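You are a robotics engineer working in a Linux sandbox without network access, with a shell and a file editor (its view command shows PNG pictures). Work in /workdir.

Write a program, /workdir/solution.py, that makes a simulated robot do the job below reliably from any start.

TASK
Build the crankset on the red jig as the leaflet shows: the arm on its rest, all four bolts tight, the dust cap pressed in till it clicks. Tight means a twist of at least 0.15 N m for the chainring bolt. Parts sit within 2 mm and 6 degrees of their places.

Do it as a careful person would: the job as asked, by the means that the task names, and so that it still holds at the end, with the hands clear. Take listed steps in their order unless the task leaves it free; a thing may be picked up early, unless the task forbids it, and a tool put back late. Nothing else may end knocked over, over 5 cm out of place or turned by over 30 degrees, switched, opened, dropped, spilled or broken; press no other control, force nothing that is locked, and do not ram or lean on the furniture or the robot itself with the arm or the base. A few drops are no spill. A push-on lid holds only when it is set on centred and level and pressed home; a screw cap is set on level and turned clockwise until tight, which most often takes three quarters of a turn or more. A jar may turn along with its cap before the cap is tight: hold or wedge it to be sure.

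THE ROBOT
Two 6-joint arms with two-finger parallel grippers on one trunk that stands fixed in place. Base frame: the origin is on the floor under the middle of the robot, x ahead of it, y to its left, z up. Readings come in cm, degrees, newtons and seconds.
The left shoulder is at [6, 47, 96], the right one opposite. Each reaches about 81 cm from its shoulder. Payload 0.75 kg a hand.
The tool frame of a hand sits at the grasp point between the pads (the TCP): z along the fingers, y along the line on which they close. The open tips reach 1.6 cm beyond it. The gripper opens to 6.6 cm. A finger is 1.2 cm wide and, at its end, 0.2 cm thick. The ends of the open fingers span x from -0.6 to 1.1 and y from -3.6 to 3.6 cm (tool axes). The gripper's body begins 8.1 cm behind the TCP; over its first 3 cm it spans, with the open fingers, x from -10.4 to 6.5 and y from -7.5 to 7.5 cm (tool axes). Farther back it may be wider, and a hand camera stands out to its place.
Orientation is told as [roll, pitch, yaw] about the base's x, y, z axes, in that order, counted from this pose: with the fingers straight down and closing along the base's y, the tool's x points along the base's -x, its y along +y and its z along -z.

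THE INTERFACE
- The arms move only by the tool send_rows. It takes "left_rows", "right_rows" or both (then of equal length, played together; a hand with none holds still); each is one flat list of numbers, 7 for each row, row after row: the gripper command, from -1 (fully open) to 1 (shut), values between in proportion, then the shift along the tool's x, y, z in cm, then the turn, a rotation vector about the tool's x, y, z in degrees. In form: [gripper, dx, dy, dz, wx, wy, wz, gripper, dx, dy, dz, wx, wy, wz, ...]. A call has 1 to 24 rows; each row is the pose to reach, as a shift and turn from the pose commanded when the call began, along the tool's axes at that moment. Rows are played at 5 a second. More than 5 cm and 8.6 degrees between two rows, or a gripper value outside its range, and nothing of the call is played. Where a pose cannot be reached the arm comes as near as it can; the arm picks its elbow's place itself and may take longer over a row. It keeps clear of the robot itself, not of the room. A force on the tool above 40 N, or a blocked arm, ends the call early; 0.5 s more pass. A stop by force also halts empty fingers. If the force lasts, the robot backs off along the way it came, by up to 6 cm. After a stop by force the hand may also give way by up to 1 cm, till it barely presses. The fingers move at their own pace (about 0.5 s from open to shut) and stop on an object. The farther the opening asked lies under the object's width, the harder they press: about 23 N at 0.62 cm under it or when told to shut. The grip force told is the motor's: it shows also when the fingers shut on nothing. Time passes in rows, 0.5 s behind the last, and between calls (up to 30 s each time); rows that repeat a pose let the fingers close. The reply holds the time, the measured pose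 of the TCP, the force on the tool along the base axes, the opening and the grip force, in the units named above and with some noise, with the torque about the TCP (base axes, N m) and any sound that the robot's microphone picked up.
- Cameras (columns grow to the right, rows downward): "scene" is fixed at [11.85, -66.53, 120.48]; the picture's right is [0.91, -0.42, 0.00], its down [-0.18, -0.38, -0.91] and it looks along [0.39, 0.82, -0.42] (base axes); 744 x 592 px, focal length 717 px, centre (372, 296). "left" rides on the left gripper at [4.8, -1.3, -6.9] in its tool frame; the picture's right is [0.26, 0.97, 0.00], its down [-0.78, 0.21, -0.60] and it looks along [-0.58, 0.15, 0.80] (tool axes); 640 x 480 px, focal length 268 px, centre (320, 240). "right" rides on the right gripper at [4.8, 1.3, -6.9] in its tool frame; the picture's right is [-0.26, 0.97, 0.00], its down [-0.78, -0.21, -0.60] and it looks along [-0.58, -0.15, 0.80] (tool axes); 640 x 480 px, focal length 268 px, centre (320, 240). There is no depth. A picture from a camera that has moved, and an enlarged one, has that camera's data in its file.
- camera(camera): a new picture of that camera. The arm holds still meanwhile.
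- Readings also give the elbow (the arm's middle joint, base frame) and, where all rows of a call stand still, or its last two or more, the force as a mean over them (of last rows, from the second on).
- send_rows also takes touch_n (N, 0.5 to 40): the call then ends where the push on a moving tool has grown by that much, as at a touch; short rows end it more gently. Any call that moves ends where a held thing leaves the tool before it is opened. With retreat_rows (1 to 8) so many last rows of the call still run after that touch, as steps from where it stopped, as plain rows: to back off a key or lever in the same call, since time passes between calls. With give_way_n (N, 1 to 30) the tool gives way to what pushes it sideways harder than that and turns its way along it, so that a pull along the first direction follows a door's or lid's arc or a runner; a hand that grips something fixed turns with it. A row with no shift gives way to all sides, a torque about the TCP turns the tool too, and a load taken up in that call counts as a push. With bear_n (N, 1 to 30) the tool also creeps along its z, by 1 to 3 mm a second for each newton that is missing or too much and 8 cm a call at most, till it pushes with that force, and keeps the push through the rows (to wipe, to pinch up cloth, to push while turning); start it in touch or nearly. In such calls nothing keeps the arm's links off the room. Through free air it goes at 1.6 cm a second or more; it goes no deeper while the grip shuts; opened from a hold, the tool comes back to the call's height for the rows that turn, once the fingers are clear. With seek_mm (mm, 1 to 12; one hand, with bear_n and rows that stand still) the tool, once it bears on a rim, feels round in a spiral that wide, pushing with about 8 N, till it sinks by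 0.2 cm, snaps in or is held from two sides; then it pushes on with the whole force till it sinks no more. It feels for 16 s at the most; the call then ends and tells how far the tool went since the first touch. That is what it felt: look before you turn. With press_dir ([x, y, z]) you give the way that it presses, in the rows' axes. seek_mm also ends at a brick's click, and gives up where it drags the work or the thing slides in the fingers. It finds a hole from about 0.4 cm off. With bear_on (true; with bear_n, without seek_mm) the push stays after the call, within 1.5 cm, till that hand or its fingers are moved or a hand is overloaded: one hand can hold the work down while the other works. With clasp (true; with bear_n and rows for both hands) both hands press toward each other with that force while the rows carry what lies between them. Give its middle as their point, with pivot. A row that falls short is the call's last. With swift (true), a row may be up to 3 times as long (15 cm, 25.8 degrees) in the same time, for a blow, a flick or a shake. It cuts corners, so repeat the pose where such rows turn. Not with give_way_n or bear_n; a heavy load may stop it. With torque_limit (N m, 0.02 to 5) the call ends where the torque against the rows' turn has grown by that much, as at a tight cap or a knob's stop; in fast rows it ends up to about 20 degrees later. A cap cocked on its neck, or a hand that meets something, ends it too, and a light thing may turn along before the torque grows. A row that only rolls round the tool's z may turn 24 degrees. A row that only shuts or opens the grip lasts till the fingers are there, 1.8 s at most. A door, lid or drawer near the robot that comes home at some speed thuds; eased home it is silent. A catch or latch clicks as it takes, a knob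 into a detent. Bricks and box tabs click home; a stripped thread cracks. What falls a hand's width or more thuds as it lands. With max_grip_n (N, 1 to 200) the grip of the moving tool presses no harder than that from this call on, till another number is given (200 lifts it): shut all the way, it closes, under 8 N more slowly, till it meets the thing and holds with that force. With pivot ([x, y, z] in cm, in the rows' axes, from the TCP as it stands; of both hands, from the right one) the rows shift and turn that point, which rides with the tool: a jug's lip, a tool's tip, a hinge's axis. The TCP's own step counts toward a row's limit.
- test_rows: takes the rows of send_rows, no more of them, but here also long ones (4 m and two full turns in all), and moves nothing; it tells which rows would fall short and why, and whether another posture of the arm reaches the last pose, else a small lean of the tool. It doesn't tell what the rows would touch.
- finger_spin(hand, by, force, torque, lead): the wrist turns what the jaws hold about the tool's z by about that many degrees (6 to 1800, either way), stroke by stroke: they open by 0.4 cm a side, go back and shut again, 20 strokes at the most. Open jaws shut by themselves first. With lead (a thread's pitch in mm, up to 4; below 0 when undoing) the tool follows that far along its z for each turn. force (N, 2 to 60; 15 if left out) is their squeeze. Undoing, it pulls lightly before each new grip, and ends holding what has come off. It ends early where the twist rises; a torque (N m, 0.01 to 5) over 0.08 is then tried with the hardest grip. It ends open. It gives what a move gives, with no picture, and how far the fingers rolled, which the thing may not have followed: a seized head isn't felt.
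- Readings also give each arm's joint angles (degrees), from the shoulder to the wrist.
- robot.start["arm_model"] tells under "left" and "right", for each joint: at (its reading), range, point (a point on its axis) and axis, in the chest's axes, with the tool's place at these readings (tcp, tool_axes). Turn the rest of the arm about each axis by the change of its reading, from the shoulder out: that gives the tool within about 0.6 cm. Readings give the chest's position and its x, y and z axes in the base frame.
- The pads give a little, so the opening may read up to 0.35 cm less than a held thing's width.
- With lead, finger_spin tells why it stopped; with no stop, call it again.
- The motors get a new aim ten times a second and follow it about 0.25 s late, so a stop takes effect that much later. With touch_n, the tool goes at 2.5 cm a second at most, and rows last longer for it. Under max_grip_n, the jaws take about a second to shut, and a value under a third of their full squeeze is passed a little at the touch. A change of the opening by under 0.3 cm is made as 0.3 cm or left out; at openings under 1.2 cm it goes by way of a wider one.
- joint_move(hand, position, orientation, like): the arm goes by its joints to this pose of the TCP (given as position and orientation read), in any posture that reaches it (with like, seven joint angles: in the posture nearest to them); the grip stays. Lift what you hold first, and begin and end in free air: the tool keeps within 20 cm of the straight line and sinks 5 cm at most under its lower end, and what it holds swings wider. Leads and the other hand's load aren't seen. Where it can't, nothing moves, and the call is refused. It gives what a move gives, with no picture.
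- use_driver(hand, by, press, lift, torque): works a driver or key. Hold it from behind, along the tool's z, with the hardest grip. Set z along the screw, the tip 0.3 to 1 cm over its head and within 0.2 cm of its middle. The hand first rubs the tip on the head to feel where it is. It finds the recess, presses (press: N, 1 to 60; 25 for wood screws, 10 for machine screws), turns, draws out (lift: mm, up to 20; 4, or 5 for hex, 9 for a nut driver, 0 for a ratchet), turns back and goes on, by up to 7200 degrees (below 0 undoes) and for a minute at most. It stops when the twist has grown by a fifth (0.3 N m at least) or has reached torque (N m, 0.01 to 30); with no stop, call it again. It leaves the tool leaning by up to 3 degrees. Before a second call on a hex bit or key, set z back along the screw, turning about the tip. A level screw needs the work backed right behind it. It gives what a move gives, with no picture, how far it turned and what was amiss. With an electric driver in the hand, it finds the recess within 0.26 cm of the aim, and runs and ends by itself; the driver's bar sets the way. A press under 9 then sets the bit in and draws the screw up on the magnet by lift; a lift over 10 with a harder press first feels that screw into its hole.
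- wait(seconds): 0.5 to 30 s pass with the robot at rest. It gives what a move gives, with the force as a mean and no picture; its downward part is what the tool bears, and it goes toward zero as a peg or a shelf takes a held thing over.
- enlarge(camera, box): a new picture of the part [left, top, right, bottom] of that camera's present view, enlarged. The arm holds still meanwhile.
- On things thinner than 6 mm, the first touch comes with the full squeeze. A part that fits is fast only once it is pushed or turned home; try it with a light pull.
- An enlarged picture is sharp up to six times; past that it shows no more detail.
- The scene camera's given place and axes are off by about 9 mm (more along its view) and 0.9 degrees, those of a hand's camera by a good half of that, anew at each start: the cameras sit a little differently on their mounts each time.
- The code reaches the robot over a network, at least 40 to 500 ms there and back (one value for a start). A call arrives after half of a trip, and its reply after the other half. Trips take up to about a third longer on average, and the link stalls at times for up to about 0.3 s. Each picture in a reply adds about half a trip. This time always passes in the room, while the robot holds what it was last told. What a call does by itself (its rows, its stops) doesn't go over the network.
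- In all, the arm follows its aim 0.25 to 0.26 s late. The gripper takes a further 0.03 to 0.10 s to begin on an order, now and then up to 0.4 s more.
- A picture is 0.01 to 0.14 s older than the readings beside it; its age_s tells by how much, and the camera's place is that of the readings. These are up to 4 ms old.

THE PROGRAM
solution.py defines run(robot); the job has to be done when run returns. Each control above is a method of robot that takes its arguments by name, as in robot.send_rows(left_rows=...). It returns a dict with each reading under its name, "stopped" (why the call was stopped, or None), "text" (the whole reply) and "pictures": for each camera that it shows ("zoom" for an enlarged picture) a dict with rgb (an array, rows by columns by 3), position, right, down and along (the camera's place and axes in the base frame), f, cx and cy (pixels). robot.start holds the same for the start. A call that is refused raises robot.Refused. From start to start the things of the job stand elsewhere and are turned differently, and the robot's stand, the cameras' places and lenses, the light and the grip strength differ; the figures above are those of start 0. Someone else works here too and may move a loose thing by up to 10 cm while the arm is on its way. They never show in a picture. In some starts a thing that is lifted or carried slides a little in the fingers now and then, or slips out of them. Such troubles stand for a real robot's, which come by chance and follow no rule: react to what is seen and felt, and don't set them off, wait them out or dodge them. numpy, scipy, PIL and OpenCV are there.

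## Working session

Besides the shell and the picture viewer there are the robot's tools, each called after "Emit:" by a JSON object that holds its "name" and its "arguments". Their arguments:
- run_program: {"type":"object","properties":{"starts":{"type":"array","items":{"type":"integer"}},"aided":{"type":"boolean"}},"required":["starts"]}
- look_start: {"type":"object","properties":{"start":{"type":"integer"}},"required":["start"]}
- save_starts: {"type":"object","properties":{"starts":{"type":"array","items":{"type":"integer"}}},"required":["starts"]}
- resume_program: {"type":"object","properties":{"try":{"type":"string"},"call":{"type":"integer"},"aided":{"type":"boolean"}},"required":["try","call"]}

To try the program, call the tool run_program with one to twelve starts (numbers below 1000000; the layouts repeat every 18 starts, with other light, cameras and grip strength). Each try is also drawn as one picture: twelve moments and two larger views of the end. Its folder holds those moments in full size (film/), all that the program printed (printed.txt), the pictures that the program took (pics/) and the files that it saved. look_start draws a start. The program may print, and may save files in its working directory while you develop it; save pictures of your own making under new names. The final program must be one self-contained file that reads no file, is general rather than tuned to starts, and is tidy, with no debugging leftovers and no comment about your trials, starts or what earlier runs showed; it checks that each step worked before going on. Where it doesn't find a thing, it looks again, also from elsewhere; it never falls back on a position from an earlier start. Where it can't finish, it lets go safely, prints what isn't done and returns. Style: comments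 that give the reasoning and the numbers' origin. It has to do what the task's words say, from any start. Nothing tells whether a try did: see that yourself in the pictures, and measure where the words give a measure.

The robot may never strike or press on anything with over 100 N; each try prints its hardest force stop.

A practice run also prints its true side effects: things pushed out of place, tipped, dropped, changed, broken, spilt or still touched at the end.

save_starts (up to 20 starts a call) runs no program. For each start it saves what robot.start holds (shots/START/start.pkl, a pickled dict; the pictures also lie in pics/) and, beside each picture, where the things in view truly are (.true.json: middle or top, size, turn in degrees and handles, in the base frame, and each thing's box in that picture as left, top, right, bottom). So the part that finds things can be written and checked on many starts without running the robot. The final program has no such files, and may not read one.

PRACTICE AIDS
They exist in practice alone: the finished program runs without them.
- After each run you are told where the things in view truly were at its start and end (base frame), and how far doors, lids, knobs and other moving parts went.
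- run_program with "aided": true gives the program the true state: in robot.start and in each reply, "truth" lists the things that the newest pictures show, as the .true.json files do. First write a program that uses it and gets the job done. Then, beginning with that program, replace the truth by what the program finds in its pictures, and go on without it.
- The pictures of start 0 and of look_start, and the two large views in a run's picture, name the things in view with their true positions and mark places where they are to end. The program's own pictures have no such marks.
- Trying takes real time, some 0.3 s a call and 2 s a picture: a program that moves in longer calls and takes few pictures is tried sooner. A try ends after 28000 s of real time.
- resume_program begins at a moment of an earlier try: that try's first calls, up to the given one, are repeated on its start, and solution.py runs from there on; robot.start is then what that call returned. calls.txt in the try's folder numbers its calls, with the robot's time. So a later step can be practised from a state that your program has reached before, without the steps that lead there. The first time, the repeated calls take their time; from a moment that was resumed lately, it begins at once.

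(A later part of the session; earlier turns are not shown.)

View /tmp/a.png

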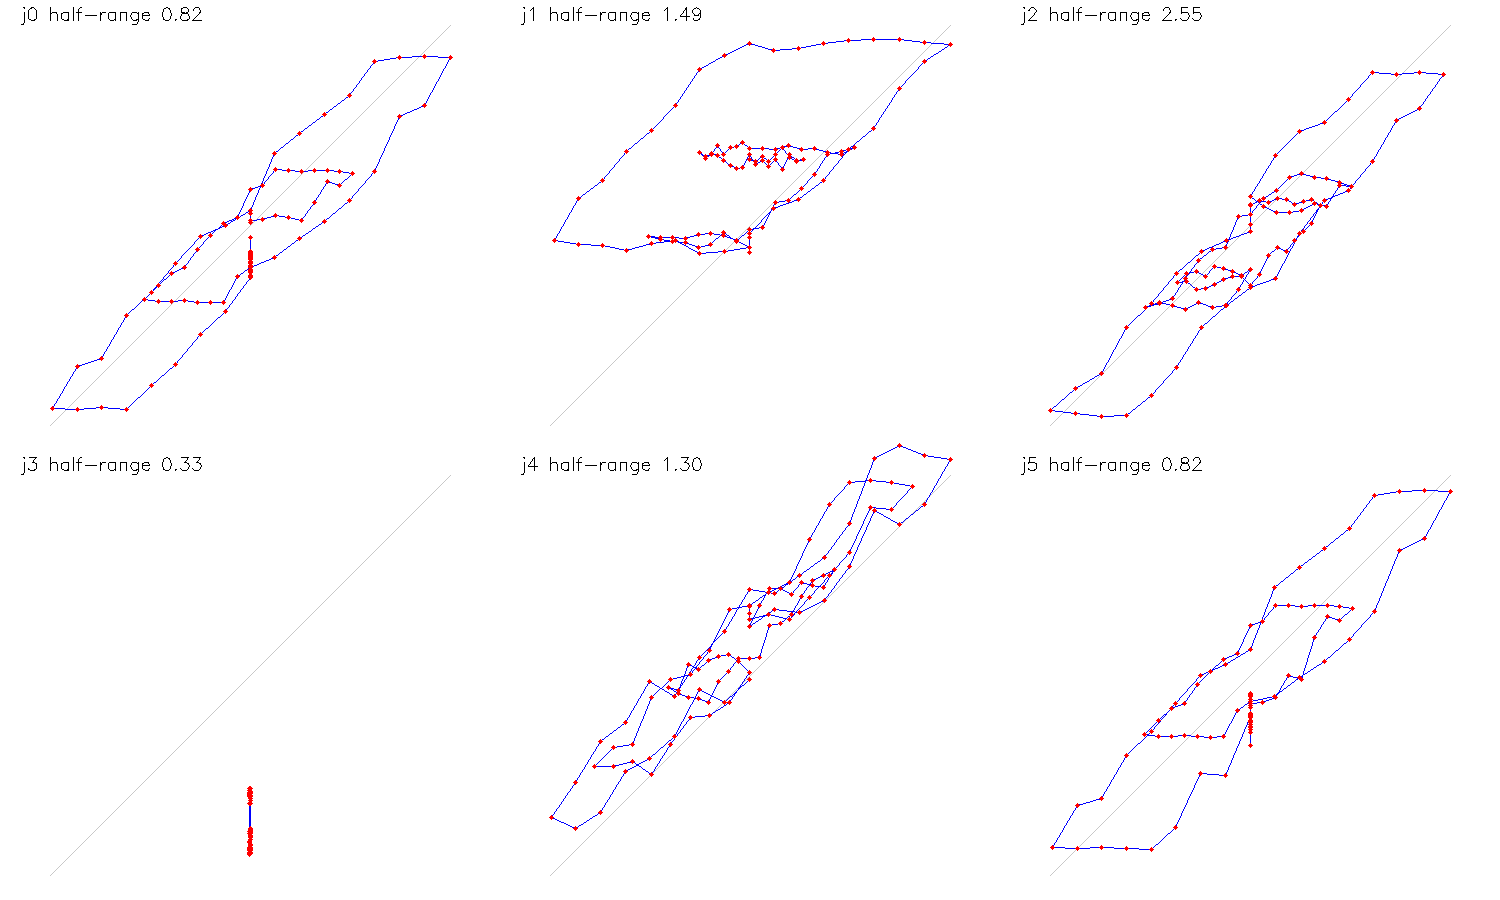

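```bash
cd /workdir; ls; ls dev runs; wc -l dev/*.py
```

```text
dev
pics
runs
shots
solution.py
start0
dev:
base.py
e1.py
e2.py
fitfing.py
fitjig.py
jigposes.pkl
kin.py
kin2.py
mounts.pkl
sheet.py
vis.py

runs:
002_start0
003_start0
004_start0
004_start13
004_start5
004_start7
   52 dev/base.py
   16 dev/e1.py
   34 dev/e2.py
   65 dev/fitfing.py
   57 dev/fitjig.py
   19 dev/kin.py
   35 dev/kin2.py
   11 dev/sheet.py
   88 dev/vis.py
  377 total
```

```bash
cd /workdir; cat dev/base.py dev/vis.py
```

```text
import numpy as np, pickle, time
from scipy.spatial.transform import Rotation as Rot
R0=np.diag([-1.,1,-1])
def rpy2R(o): return Rot.from_euler('xyz',o,degrees=True).as_matrix()@R0
def Rz(a): return Rot.from_euler('z',a,degrees=True).as_matrix()
def Ry(a): return Rot.from_euler('y',a,degrees=True).as_matrix()
def Rx(a): return Rot.from_euler('x',a,degrees=True).as_matrix()
def tool(yaw,lean=0): return Rz(yaw)@Ry(-lean)@R0
class Log:
    def __init__(s,robot):
        s.r=robot; s.log=[('start',{}, {k:v for k,v in robot.start.items()})]; s.start=robot.start; s.Refused=robot.Refused; s.last=robot.start
    def __getattr__(s,n):
        f=getattr(s.r,n)
        def g(**k):
            t=time.time(); r=f(**k); r['wall']=time.time()-t
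            s.log.append((n,k,r))
            if 'left_position' in r: s.last=r
            return r
        return g
    def save(s): pickle.dump(s.log,open('log.pkl','wb'))
class Arm:
    def __init__(s,robot,side):
        s.r=robot; s.side=side; s.p,s.R=s.read(); s.g=-1
    def read(s):
        return np.array(s.r.last[s.side+'_position']),rpy2R(s.r.last[s.side+'_orientation'])
    def go(s,p,R=None,g=None,step=3.,ang=7.,hold=1,**kw):
        if R is None: R=s.R
        if g is not None: s.g=g
        p=np.array(p,float)
        while True:
            d=s.R.T@(p-s.p); w=Rot.from_matrix(s.R.T@R).as_rotvec(degrees=True)
            n=max(1,int(np.ceil(max(np.linalg.norm(d)/step,np.linalg.norm(w)/ang))))
            m=min(n,24-hold); rows=[]
            for i in list(range(1,m+1))+[m]*hold: rows+=[s.g,*(d*i/n),*(w*i/n)]
            r=s.r.send_rows(**{s.side+'_rows':[float(x) for x in rows]},**kw)
            s.p=s.p+s.R@d*m/n; s.R=s.R@Rot.from_rotvec(w*m/n,degrees=True).as_matrix()
            if m==n or r['stopped']: return r
    def err(s):
        p,R=s.read(); return np.round(p-s.p,2),np.round(Rot.from_matrix(R@s.R.T).as_rotvec(degrees=True),1)
JIGS={0:(56.5,24.5),1:(53.3,21),2:(57.5,27),3:(53,22.5),4:(55,16),5:(48.5,22),6:(47.5,7.3),7:(49.5,17),8:(65,14),9:(48,10),10:(54.5,4.5),11:(47,16),12:(49.5,6.5),13:(48.7,16),14:(56,19.5),15:(58.7,23),16:(48,10.5),17:(58.5,20)}
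CRANKS={0:(56,-9.6),1:(52.9,-16.4),2:(57.5,-7.3),3:(52.1,-12.8),4:(50.9,-22.5),5:(48.6,-11.5),6:(47.1,-27.8),7:(47.1,-17.8),8:(62.1,-22.7),9:(47.1,-22.8),10:(49.8,-30),11:(47.1,-17.7),12:(47.1,-27.8),13:(47.2,-17),14:(57.3,-13.2),15:(57.1,-12.7),16:(46.8,-22.3),17:(59.3,-16.3)}
def things(r,name): return [t for t in r['truth'] if t['name']==name]
def layout(robot):
    c=things(robot.start,'crank')[0]['centre']
    return min(CRANKS,key=lambda k:np.hypot(CRANKS[k][0]-c[0],CRANKS[k][1]-c[1]))
def proj(p,X):
    d=np.array(X)-p['position']; z=d@p['along']
    return np.array([p['cx']+p['f']*(d@p['right'])/z,p['cy']+p['f']*(d@p['down'])/z])
def zoom(robot,side,pic,X,k=3):
    u,v=proj(pic,X); w,h=320/k,240/k
    u=np.clip(u,w,640-w); v=np.clip(v,h,480-h)
    return robot.enlarge(camera=side,box=[int(u-w),int(v-h),int(u+w),int(v+h)])
import numpy as np, cv2, pickle
from scipy.spatial.transform import Rotation as Rot
from scipy.optimize import least_squares
from scipy.ndimage import map_coordinates
def T(R=None,t=(0,0,0)):
    M=np.eye(4); M[:3,3]=t
    if R is not None: M[:3,:3]=R
    return M
def expT(v): return T(Rot.from_rotvec(v[3:6],degrees=True).as_matrix(),v[:3])
def logT(M): return np.r_[M[:3,3],Rot.from_matrix(M[:3,:3]).as_rotvec(degrees=True)]
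def flat(x,y,z,yaw): return expT(np.array([x,y,z,0,0,yaw],float))
inv=np.linalg.inv
def ap(M,P): return np.asarray(P)@M[:3,:3].T+M[:3,3]
def camT(p):
    R=np.array([p['right'],p['down'],p['along']]).T; u,s,v=np.linalg.svd(R)
    return T(u@v,p['position'])
def pix(p,Pc): return np.stack([p['cx']+p['f']*Pc[...,0]/Pc[...,2],p['cy']+p['f']*Pc[...,1]/Pc[...,2]],-1)-0.5
def circle(c,r,n=40,a0=0,a1=360):
    a=np.radians(a0+(np.arange(n)+.5)*(a1-a0)/n); z=0*a
    return np.c_[np.array(c)+r*np.c_[np.cos(a),np.sin(a),z],np.c_[-np.sin(a),np.cos(a),z]]
def line(a,b,n,m=0.1):
    a,b=np.array(a,float),np.array(b,float); t=np.linspace(m,1-m,n)[:,None]
    return np.c_[a+t*(b-a),np.tile((b-a)/np.linalg.norm(b-a),(n,1))]
def poly(P,n,m=.1): return np.vstack([line(P[i],P[(i+1)%len(P)],n,m) for i in range(len(P))])
def hexagon(c,af,a0,n=5):
    a=np.radians(a0+60*np.arange(6)); return poly(np.array(c)+af/np.sqrt(3)*np.c_[np.cos(a),np.sin(a),0*a],n,.15)
def prep(p,s=.7):
    if 'im' not in p: p['im']=cv2.GaussianBlur(np.sqrt(p['rgb'].astype('f4')/255),(0,0),s)
    return p['im']
def project(p,M,E):
    Pc=ap(M,E[:,:3]); u=pix(p,Pc); d=pix(p,ap(M,E[:,:3]+.01*E[:,3:6]))-u
    d/=np.linalg.norm(d,axis=1)[:,None]+1e-12
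    return u,np.c_[d[:,1],-d[:,0]],Pc[:,2]
def sample(im,U): return cv2.remap(im,U[...,0].astype('f4'),U[...,1].astype('f4'),cv2.INTER_LINEAR,borderMode=cv2.BORDER_REPLICATE)
def search(p,u,n,w,mask=None,thr=.012,kind=None):
    im=prep(p) if kind is None else kind
    s=np.arange(-w-1,w+1.01,.5); U=u[:,None]+n[:,None]*s[None,:,None]
    v=sample(im,U); g=v[:,4:]-v[:,:-4]
    g=np.linalg.norm(g,axis=2)/2 if g.ndim==3 else np.maximum(g,0)/2
    s=s[2:-2]; k=np.argmax((g*np.exp(-.5*(s/w)**2))[:,1:-1],1)+1; i=np.arange(len(u))
    a,b,c=g[i,k-1],g[i,k],g[i,k+1]
    off=s[k]+.5*np.clip(.5*(a-c)/np.minimum(a-2*b+c,-1e-9),-1,1)
    q=u+n*off[:,None]; H,W=im.shape[:2]
    ok=(b>thr)&(b>=a)&(b>=c)&(q[:,0]>2)&(q[:,1]>2)&(q[:,0]<W-3)&(q[:,1]<H-3)
    if mask is not None: ok&=sample(mask,q[:,None])[:,0]<.01
    return q,ok,b
def draw(p,M,E,k=2,col=(0,255,255),im=None):
    if im is None: im=cv2.resize(np.ascontiguousarray(p['rgb'][...,::-1]),None,fx=k,fy=k,interpolation=cv2.INTER_CUBIC)
    u,n,z=project(p,M,E)
    for a,zz in zip(u,z):
        if zz>0 and np.abs(a).max()<3000: cv2.circle(im,(int(((a[0]+.5)*k-.5)*16),int(((a[1]+.5)*k-.5)*16)),12,col,-1,cv2.LINE_AA,4)
    return im
def topview(p,Mco,x0,x1,y0,y1,z,s):
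    X,Y=np.meshgrid(np.arange(x0,x1,1/s),np.arange(y1,y0,-1/s))
    return sample(np.ascontiguousarray(p['rgb'][...,::-1]),pix(p,ap(Mco,np.stack([X,Y,0*X+z],-1))))
def load(d):
    out=[];last=None
    for n,k,r in pickle.load(open(d+'/log.pkl','rb')):
        if 'left_position' in r: last=r
        for c,p in r['pictures'].items():
            p=dict(p); p['cam']=k.get('camera',c); p['zoom']=c=='zoom'; p['read']=last; p['truth']=r.get('truth'); p['call']=n
            for q in('position','right','down','along'): p[q]=np.array(p[q])
            out.append(p)
    return out
def fit(p,M,E,ws,mask,kind=None,M0=None,prior=(3,3,1.5,5,5,5),thr=.012):
    M0=M if M0 is None else M0
    for w in ws:
        u,n,z=project(p,M,E); q,ok,b=search(p,u,n,w,mask,thr,kind); ok&=z>1
        def res(v):
            Mv=M@expT(v)
            r=((pix(p,ap(Mv,E[ok,:3]))-q[ok])*n[ok]).sum(1)
            return np.r_[r/max(.3,w/5),logT(inv(M0)@Mv)/prior]
        s=least_squares(res,np.zeros(6),loss='cauchy'); M=M@expT(s.x)
    return M,ok,q,n,s.fun[:-6]*max(.3,w/5)
def expTs(V):
    M=np.tile(np.eye(4),(len(V),1,1)); M[:,:3,:3]=Rot.from_rotvec(V[:,3:6],degrees=True).as_matrix(); M[:,:3,3]=V[:,:3]; return M
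def look(p,im,Ms,P):
    Pc=np.einsum('nij,kj->nki',Ms[:,:3,:3],P)+Ms[:,None,:3,3]
    Pc[...,2]=np.maximum(Pc[...,2],.3); U=pix(p,Pc).astype('f4')
    return cv2.remap(im,U[...,0],U[...,1],cv2.INTER_LINEAR,borderMode=cv2.BORDER_CONSTANT,borderValue=0)
def cem(score,sig,n=1500,it=8,keep=40,seed=0):
    rng=np.random.default_rng(seed); sig=np.array(sig,float)
    V=rng.normal(size=(n*2,len(sig)))*sig
    for i in range(it):
        s=score(V,i/(it-1)); top=V[np.argsort(-s)[:keep]]
        C=np.cov(top.T)*.5+np.diag(sig**2)*1e-4
        V=np.vstack([top,top[rng.integers(keep,size=n)]+rng.multivariate_normal(0*sig,C,n)])
    s=score(V,1.); return V[np.argmax(s)],s.max()
```

```bash
cd /workdir; cat dev/kin.py dev/kin2.py dev/fitfing.py dev/fitjig.py
```

```text
import sys; sys.path.insert(0,'dev')
from vis import *
from base import rpy2R,JIGS
np.set_printoptions(precision=2,suppress=True,linewidth=160)
D=pickle.load(open('dev/jigposes.pkl','rb')); X=pickle.load(open('dev/mounts.pkl','rb'))
def mount(side):
    sg=1 if side=='right' else -1
    c=np.array([4.8,1.28*sg,-6.92]); a=np.array([-.58,-.153*sg,.80]); a/=np.linalg.norm(a); r=np.array([-.257*sg,.966,0]); r-=a*(r@a); r/=np.linalg.norm(r)
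    return T(np.c_[r,np.cross(a,r),a],c)
if __name__=='__main__':
  for k in (0,7):
    print('start',k)
    Tr=[T(rpy2R(p['read']['left_orientation']),p['read']['left_position']) for p,M in D[k]]
    Tj=[inv(M)@X[(k,'left')] for p,M in D[k]]
    def res(v): return np.concatenate([(flat(v[0],v[1],74,v[2])@b)[:2,3]-a[:2,3] for a,b in zip(Tr,Tj)]+[[.1*(v[2]+89)]])
    v=least_squares(res,[*JIGS[k],-90]).x; print(v)
    for (p,M),a,b in zip(D[k],Tr,Tj):
        W=flat(v[0],v[1],74,v[2])@b
        print(np.array(p['read']['left_joint angles'])[[0,1,3,4,5,6]],'dp',W[:3,3]-a[:3,3],'dr',logT(W@inv(a))[3:],'tool',logT(inv(a)@W)[3:], (inv(a)@camT(p))[:3,3])
import sys; sys.path.insert(0,'dev')
from kin import *
def R_(ax,a): return expT(np.r_[0,0,0,np.eye(3)[ax]*a])
FIX=T(np.array([[0,0,1],[0,1,0],[-1,0,0.]]))
def chain(q,sy):
    F=[];M=T(None,(6,sy,96))
    for ax,a,t in zip((2,1,1,0,1,0),q+np.array([0,0,-90,0,0,0]),((0,0,0),(6,0,30),(20,0,0),(10,0,0),(10.5,0,0),(9.47,0,0))):
        F.append((M[:3,3].copy(),M[:3,ax].copy())); M=M@R_(ax,a)@T(None,t)
    return M@FIX,F
def fk(q,sy): return chain(q,sy)[0]
def ik(M,sy):
    w=M[:3,3]-19.97*M[:3,2]-(6,sy,96); a=np.degrees(np.arctan2(w[1],w[0])); r=np.hypot(*w[:2]); d=np.linalg.norm(w); L1=np.hypot(6,30)
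    bend=np.degrees(np.arccos(np.clip((d*d-L1*L1-900)/(60*L1),-1,1))); k=np.degrees(np.arctan2(6,30))
    s=np.degrees(np.arctan2(r,w[2])-np.arctan2(30*np.sin(np.radians(bend)),L1+30*np.cos(np.radians(bend))))-k; e=bend+k
    W=(inv(R_(2,a)@R_(1,s+e-90))@M@inv(FIX))[:3,:3]
    return np.r_[a,s,e,Rot.from_matrix(W).as_euler('XYX',degrees=True)]
def tau(q,sy):
    M,F=chain(q,sy); C=[(1,(F[1][0]+F[2][0])/2,.8),(2,(F[2][0]+F[4][0])/2,.75),(5,ap(M,(-.8,0,-11)),.8)]
    return np.array([sum(m*np.cross(c-p,(0,0,-.0981))@ax for l,c,m in C if l>=j) for j,(p,ax) in enumerate(F)])
if __name__=='__main__':
 for mode in('off','off+c','off+c+geo'):
  for k in (0,5,7,13):
    Q=[ik(T(rpy2R(p['read']['left_orientation']),p['read']['left_position']),47) for p,M in D[k]]
    Q=[ik(camT(p)@inv(mount('left')),47) for p,M in D[k]]
    TA=[tau(q,47) for q in Q]
    def res(v,raw=False):
        o=[]
        for q,t,(p,M) in zip(Q,TA,D[k]):
            W=flat(v[0],v[1],74,v[2])@inv(M)@X[(k,'left')]@expT(v[9:15]); P=expT(np.r_[0,0,v[21:24],0]*[1,1,1,1,1,1])@fk(q+v[3:9]+v[15:21]*t,47)
            o.append(np.r_[W[:3,3]-P[:3,3],logT(W@inv(P))[3:]])
        o=np.array(o)
        if raw: return o
        return np.r_[(o/[.02,.02,.02,.08,.08,.08]).ravel(),v[3:9]/[1,1,1,3,3,3],v[9:15]/[.1,.1,.1,.3,.3,.3],v[15:21]/(1e-5 if mode=='off' else 1),v[21:24]/(1e-5 if 'geo' not in mode else .5)]
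    v=least_squares(res,np.r_[JIGS[k],-90,np.zeros(21)],loss='soft_l1').x; o=res(v,1)
    print(mode,k,'jig',v[:3],'dq',v[3:9],'mount',v[9:15],'c',v[16:21],v[21:],'\n    rms',(o**2).mean(0)**.5*[10,10,10,1,1,1],'max',np.abs(o).max(0)*[10,10,10,1,1,1])
import sys; sys.path.insert(0,'dev')
from vis import *
from base import rpy2R
from sheet import sheet
sh=dict(xa=.78,xb=-.16,za=1.6,zb=1.6,xc=-2.3,ya=.25,xa2=.8,xd=1.67,yd=1.97,yc=.59,y0=0.)
def fing(s,w):
    out=[]
    for sg in(1,-1):
        y=w/2+s['y0']
        A=(s['xa'],sg*y,s['za']);B=(s['xb'],sg*y,s['zb']);C=(s['xc'],sg*(y+s['yc']),-4.5);A2=(s['xa2'],sg*(y+s['ya']),1.6);D=(s['xd'],sg*(y+s['yd']),-2.5)
        for a,b,n in((A,B,8),(B,C,20),(D,A2,20)):
            e=line(a,b,n,.1 if n==8 else .03); e[:,3:]*=sg*SG; out.append(e)
    return np.vstack(out)
SG=-1
def mount(side):
    sg=1 if side=='right' else -1
    c=np.array([4.8,1.28*sg,-6.92]); a=np.array([-.58,-.153*sg,.80]); a/=np.linalg.norm(a); r=np.array([-.257*sg,.966,0]); r-=a*(r@a); r/=np.linalg.norm(r)
    return T(np.c_[r,np.cross(a,r),a],c)
V=[]
for s in range(36):
    st=pickle.load(open(f'shots/{s}/start.pkl','rb'))
    for side in('left','right'):
        p=st['pictures'][side]; V.append([(s,side),p,6.6,None])
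V+=[[(0,'right'),p,p['read']['right_width'],None] for p in load('runs/004_start0')[-4:-1]]
X={}
for v in V:
    key,p,w,_=v
    g=cv2.GaussianBlur(np.sqrt(p['rgb'].max(2).astype('f4')/255),(0,0),.7)
    v[3]=g
    if key in X: continue
    t=np.median(g[380:,:])*1.0
    dark=np.clip((np.percentile(g,15)*1.55-g)*15,-1,1).astype('f4')
    M0=inv(mount(key[1])); E=fing(sh,w); u,n,z=project(p,M0,E)
    maps=[cv2.GaussianBlur(dark,(0,0),b) for b in(10,5,2)]
    def score(Vs,t):
        Ms=M0@expTs(Vs); Pc=np.einsum('nij,kj->nki',Ms[:,:3,:3],E[:,:3])+Ms[:,None,:3,3]; U=pix(p,Pc)
        k=min(2,int(t*3)); d=(10,6,3)[k]
        return (sample(maps[k],U-n*d)-sample(maps[k],U+n*d)).mean(1)
    b,sc=cem(score,[.45,.45,.45,.2,.2,.2],600,7)
    X[key]=M0@expT(b)
    if key[0]==0: print(b.round(2),sc)
keys=[k for k in sh if k not in('za','y0','xa')]
for it,ww in enumerate([10,8,5,3,3,2,2,2,2,2]):
    H=np.eye(len(keys))*1e-1; gg=np.zeros(len(keys)); blocks={}
    for key,p,w,g in V:
        M=X[key]; E=fing(sh,w); u,n,z=project(p,M,E); q,ok,b=search(p,u,n,ww,None,.02,g)
        f=lambda M,E:((pix(p,ap(M,E[ok,:3]))-q[ok])*n[ok]).sum(1)/max(.3,ww/5)
        r=f(M,E); W=np.sqrt(1/(1+r**2))
        Jp=np.array([(f(M@expT(np.eye(6)[i]*1e-3),E)-r)/1e-3 for i in range(6)]).T
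        Js=np.array([(f(M,fing({**sh,kk:sh[kk]+1e-3},w))-r)/1e-3 for kk in keys]).T
        blocks.setdefault(key,[]).append(np.c_[Jp,Js,r]*W[:,None])
    st={}
    for key,b in blocks.items():
        pr=np.array([.35,.35,.35,.35,.35,.35]); e=lambda M:logT(inv(M)@inv(mount(key[1])).dot(np.eye(4)) if 0 else M@mount(key[1]))/pr
        r=e(X[key]); Jp=np.array([(e(X[key]@expT(np.eye(6)[i]*1e-3))-r)/1e-3 for i in range(6)]).T
        B=np.vstack(b+[np.c_[Jp,np.zeros((6,len(keys))),r]]); K=np.linalg.lstsq(B[:,:6],B[:,6:],rcond=None)[0]; Z=B[:,6:]-B[:,:6]@K
        H+=Z[:,:-1].T@Z[:,:-1]; gg+=Z[:,:-1].T@Z[:,-1]; st[key]=K
    d=-np.linalg.solve(H,gg)
    for kk,x in zip(keys,d): sh[kk]+=x
    for key,K in st.items(): X[key]=X[key]@expT(-K@np.r_[d,1])
print({a:round(float(b),3) for a,b in sh.items()})
Er=np.array([np.r_[inv(X[k])[:3,3]-mount(k[1])[:3,3],logT(X[k]@mount(k[1]))[3:]] for k in X]); print(Er.mean(0).round(3),Er.std(0).round(3),np.abs(Er).max(0).round(2))
print('rms',np.round([np.median(np.abs(b[0][:,-1])) for b in blocks.values()],2)[:30])
pickle.dump(X,open('dev/mounts.pkl','wb'))
sheet([draw(p,X[key],fing(sh,w),1.5) for key,p,w,g in V[3:66:7]+V[-3:]],'/tmp/a.png',4,480)
import sys; sys.path.insert(0,'dev')
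from vis import *
from base import JIGS
sh=dict(x0=-6.05,x1=18.8,w=6.1,zp=1.15,zt=4.2,r=1.2,af=1.44,rx=14,rz=6.7,rr=1.2)
X=pickle.load(open('dev/mounts.pkl','rb'))
from base import rpy2R
def plate(s): return poly([(s['x0'],-s['w'],s['zp']),(s['x1'],-s['w'],s['zp']),(s['x1'],s['w'],s['zp']),(s['x0'],s['w'],s['zp'])],25,.03)
h=5.2/2**.5
PO=[(h,h),(-h,h),(-h,-h),(h,-h)]
def posts(s): return np.vstack([circle((x,y,s['zt']),s['r'],36) for x,y in PO])
def hexes(s): return np.vstack([hexagon((x,y,s['zt']),s['af'],30,4) for x,y in PO])
def rest(s): return circle((s['rx'],0,s['rz']),s['rr'],30)
if __name__=='__main__':
  out={}
  for k in (0,5,7,13):
    A=[p for p in load(f'runs/004_start{k}') if p['cam']=='left' and not p['zoom']]
    mx=np.percentile([p['rgb'].max(2) for p in A],70,axis=0)
    mask=cv2.dilate((mx<95).astype('f4'),np.ones((7,7)))
    V=[]
    for p in A[1:20]:
        im=prep(p); red=(im[...,0]-im[...,1])/(im[...,0]+im[...,1]+.1); red=np.clip(red,0,.2)*((im[...,1]-im[...,2])<.06)
        red=cv2.GaussianBlur(red.astype('f4'),(0,0),1)
        Tt=T(rpy2R(p['read']['left_orientation']),p['read']['left_position'])
        Xm=X[(k,'left')]; J=flat(*JIGS[k],74,-90)
        R=np.clip(red*14-1,-1,1)*(1-mask); maps=[cv2.GaussianBlur(R,(0,0),b) for b in(8,4,2)]
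        def rect(m): return poly([(sh['x0']-m,-6-m,1.1),(sh['x1']+m,-6-m,1.1),(sh['x1']+m,6+m,1.1),(sh['x0']-m,6+m,1.1)],12,.03)[:,:3]
        tops=np.vstack([circle((x,y,4.2),.8,8) for x,y in PO])[:,:3]
        def poses(Vs): return Xm@expTs(Vs*[0,0,0,1,1,1])@inv(Tt)@J@expTs(Vs*[1,1,1,0,0,0])
        def score(Vs,t):
            i=min(2,int(t*3)); m=maps[i]; Ms=poses(Vs); d=(.8,.5,.3)[i]
            return (look(p,m,Ms,rect(-d))-look(p,m,Ms,rect(d))).mean(1)-look(p,m,Ms,tops).mean(1)*1.2-.002*((Vs/[1.5,1.5,.7,3,3,3])**2).sum(1)
        b,sc=cem(score,[1.5,1.5,.7,2.5,2.5,2.5],1500,9)
        M0=poses(b[None])[0]
        M,ok,q,n,r=fit(p,M0,np.vstack([plate(sh),posts(sh)]),[8,6,4,3,2],mask,M0=M0)
        V.append([p,M,mask])
    out[k]=V
  V=[v for k in out for v in out[k]]
  keys=[k for k in sh if k!='zt']
  def model(s): return np.vstack([plate(s),posts(s),hexes(s),rest(s)])
  for it,w in enumerate([5,3,2,2,2,2,2,2,2,2]):
    E=model(sh); H=np.zeros((len(keys),)*2); g=np.zeros(len(keys))
    for v in V:
        p,M,mask=v
        M,ok,q,n,r=fit(p,M,E[:-30],[min(w,4),2],mask); v[1]=M
        u,n,z=project(p,M,E); q,ok,b=search(p,u,n,2,mask); q2,ok2,b=search(p,u,n,w,mask); q[-30:]=q2[-30:]; ok[-30:]=ok2[-30:]; ok&=z>1
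        f=lambda M,E:((pix(p,ap(M,E[ok,:3]))-q[ok])*n[ok]).sum(1)
        r=f(M,E); sc=np.where(np.arange(len(E))>=len(E)-30,w/4,.4)[ok]; W=1/(1+(r/sc)**2)
        Jp=np.array([(f(M@expT(np.eye(6)[i]*1e-3),E)-r)/1e-3 for i in range(6)]).T
        Js=np.array([(f(M,model({**sh,kk:sh[kk]+1e-3}))-r)/1e-3 for kk in keys]).T
        Js=Js-Jp@np.linalg.solve(Jp.T@(W[:,None]*Jp),Jp.T@(W[:,None]*Js))
        H+=Js.T@(W[:,None]*Js); g+=Js.T@(W*r)
    d=-np.linalg.solve(H,g)
    for kk,x in zip(keys,d): sh[kk]+=x*1.5
    if it>7: print({a:round(float(b),3) for a,b in sh.items()})
  pickle.dump({k:[(dict((a,b) for a,b in p.items() if a not in('im','rgb')),M) for p,M,m in out[k]] for k in out},open('dev/jigposes.pkl','wb'))
  from sheet import sheet
  sheet([draw(p,M,model(sh),1.5) for p,M,m in V[::5]],'/tmp/a.png',4,480)
```

View /workdir/start0/pics/000_scene.png

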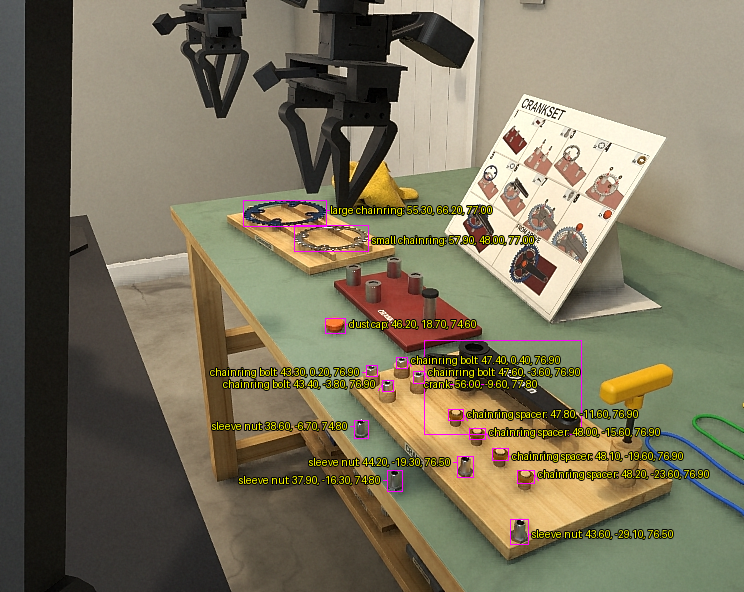

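```bash
cd /workdir; ls runs/004_start0/pics | grep png | tr '\n' ' '; cat dev/e2.py; cat dev/sheet.py
```

```text
000_left.png 000_right.png 000_scene.png 002_left.png 004_left.png 007_left.png 009_left.png 012_left.png 014_left.png 017_left.png 019_left.png 022_left.png 024_left.png 027_left.png 029_left.png 032_left.png 034_left.png 036_left.png 039_left.png 041_left.png 044_left.png 046_left.png 048_left.png 049_zoom.png 053_left.png 054_zoom.png 057_left.png 058_zoom.png 061_left.png 062_zoom.png 065_left.png 066_zoom.png 071_right.png 073_right.png 076_right.png 078_right.png 081_right.png 083_right.png 085_right.png 089_right.png 090_zoom.png 095_right.png 096_zoom.png 101_right.png 102_zoom.png 107_right.png 108_zoom.png 111_right.png 114_right.png 116_right.png 118_right.png def run(robot):
    robot=Log(robot)
    try:
        k=layout(robot); J=np.array([*JIGS[k],78.]); S=robot.start
        L=Arm(robot,'left'); R=Arm(robot,'right')
        def shot(A,p,Rm,zs=(),**kw):
            r=A.go(p,Rm,**kw)
            if r['stopped']: print('stopped',r['stopped'])
            pic=robot.camera(camera=A.side)['pictures'][A.side]
            for X,z in zs: zoom(robot,A.side,pic,X,z)
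        first = k==0
        for d,yaw,lean in [((-2,0,12),-25,0),((0,0,7),-25,0),((-3,0,7),-25,15),((-3,0,9),-25,30),((0,0,7),30,0),((0,0,7),70,0),((0,0,7),110,0),((0,0,7),30,0),((0,0,7),-25,0),((0,0,7),-70,0),((0,0,7),-110,0),((0,0,7),-160,0),((0,0,7),-70,0),((0,0,7),-25,0),((-5,5,7),-25,0),((0,0,7),-25,0),((-5,-5,7),-25,0),((0,0,7),-25,0),((0,0,16),-25,0)]:
            shot(L,J+d,tool(yaw,lean))
        if first:
            shot(L,J+(-1,3.7,4),tool(-20,0),[(J+(-3.7,3.7,0),3)])
            L.go(J+(-1,3.7,10))
            for n in ('small chainring','large chainring'):
                c=np.array(things(S,n)[0]['centre'])
                shot(L,c+(3,0,14),tool(0,0),[(c,1.7)])
                shot(L,c+(-1,0,6),tool(0,0),[(c+(-3.7,3.7,0),3)])
                L.go(c+(-1,0,12))
        L.go([35,35,100],tool(0))
        c=np.array(things(S,'crank')[0]['centre'])
        for d,yaw,lean in [((-8,0,18),30,0),((-10,0,12),30,10),((-10,0,12),0,10),((-10,0,12),60,10),((-10,0,12),30,25),((-14,-5,10),30,0),((-14,5,10),30,0)]:
            shot(R,c+d,tool(yaw,lean))
        if first:
            for n,i in (('sleeve nut',1),('sleeve nut',0),('chainring spacer',1),('chainring bolt',1)):
                c=np.array(things(S,n)[i]['centre'])
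                R.go(c+(0,0,10),tool(30))
                shot(R,c+(0,0,4.5),tool(30),[(c,6)])
                R.go(c+(0,0,10),tool(30))
            for g in (0,-0.5,0.5,1):
                shot(R,R.p,R.R,g=g,hold=4); print(g,robot.last['right_width'])
    finally: robot.save()
import sys,cv2,numpy as np,glob
def sheet(files,out,cols=3,w=640,label=True):
    ims=[]
    for f in files:
        im=cv2.imread(f) if isinstance(f,str) else f
        im=cv2.resize(im,(w,w*3//4),interpolation=cv2.INTER_AREA)
        if label and isinstance(f,str): cv2.putText(im,f.split('/')[-1][:-4],(4,14),0,.5,(0,255,255),1)
        ims.append(im)
    while len(ims)%cols: ims.append(np.zeros_like(ims[0]))
    cv2.imwrite(out,np.vstack([np.hstack(ims[i:i+cols]) for i in range(0,len(ims),cols)]))
if __name__=='__main__': sheet(sys.argv[4:],sys.argv[1],int(sys.argv[2]),int(sys.argv[3]))
```

```bash
cd /workdir; P=runs/004_start0/pics; python3 dev/sheet.py /tmp/a.png 3 560 $P/048_left.png $P/049_zoom.png $P/053_left.png $P/054_zoom.png $P/058_zoom.png $P/062_zoom.png $P/066_zoom.png $P/073_right.png $P/090_zoom.png $P/096_zoom.png $P/102_zoom.png $P/108_zoom.png
```

```text
(no output)
```

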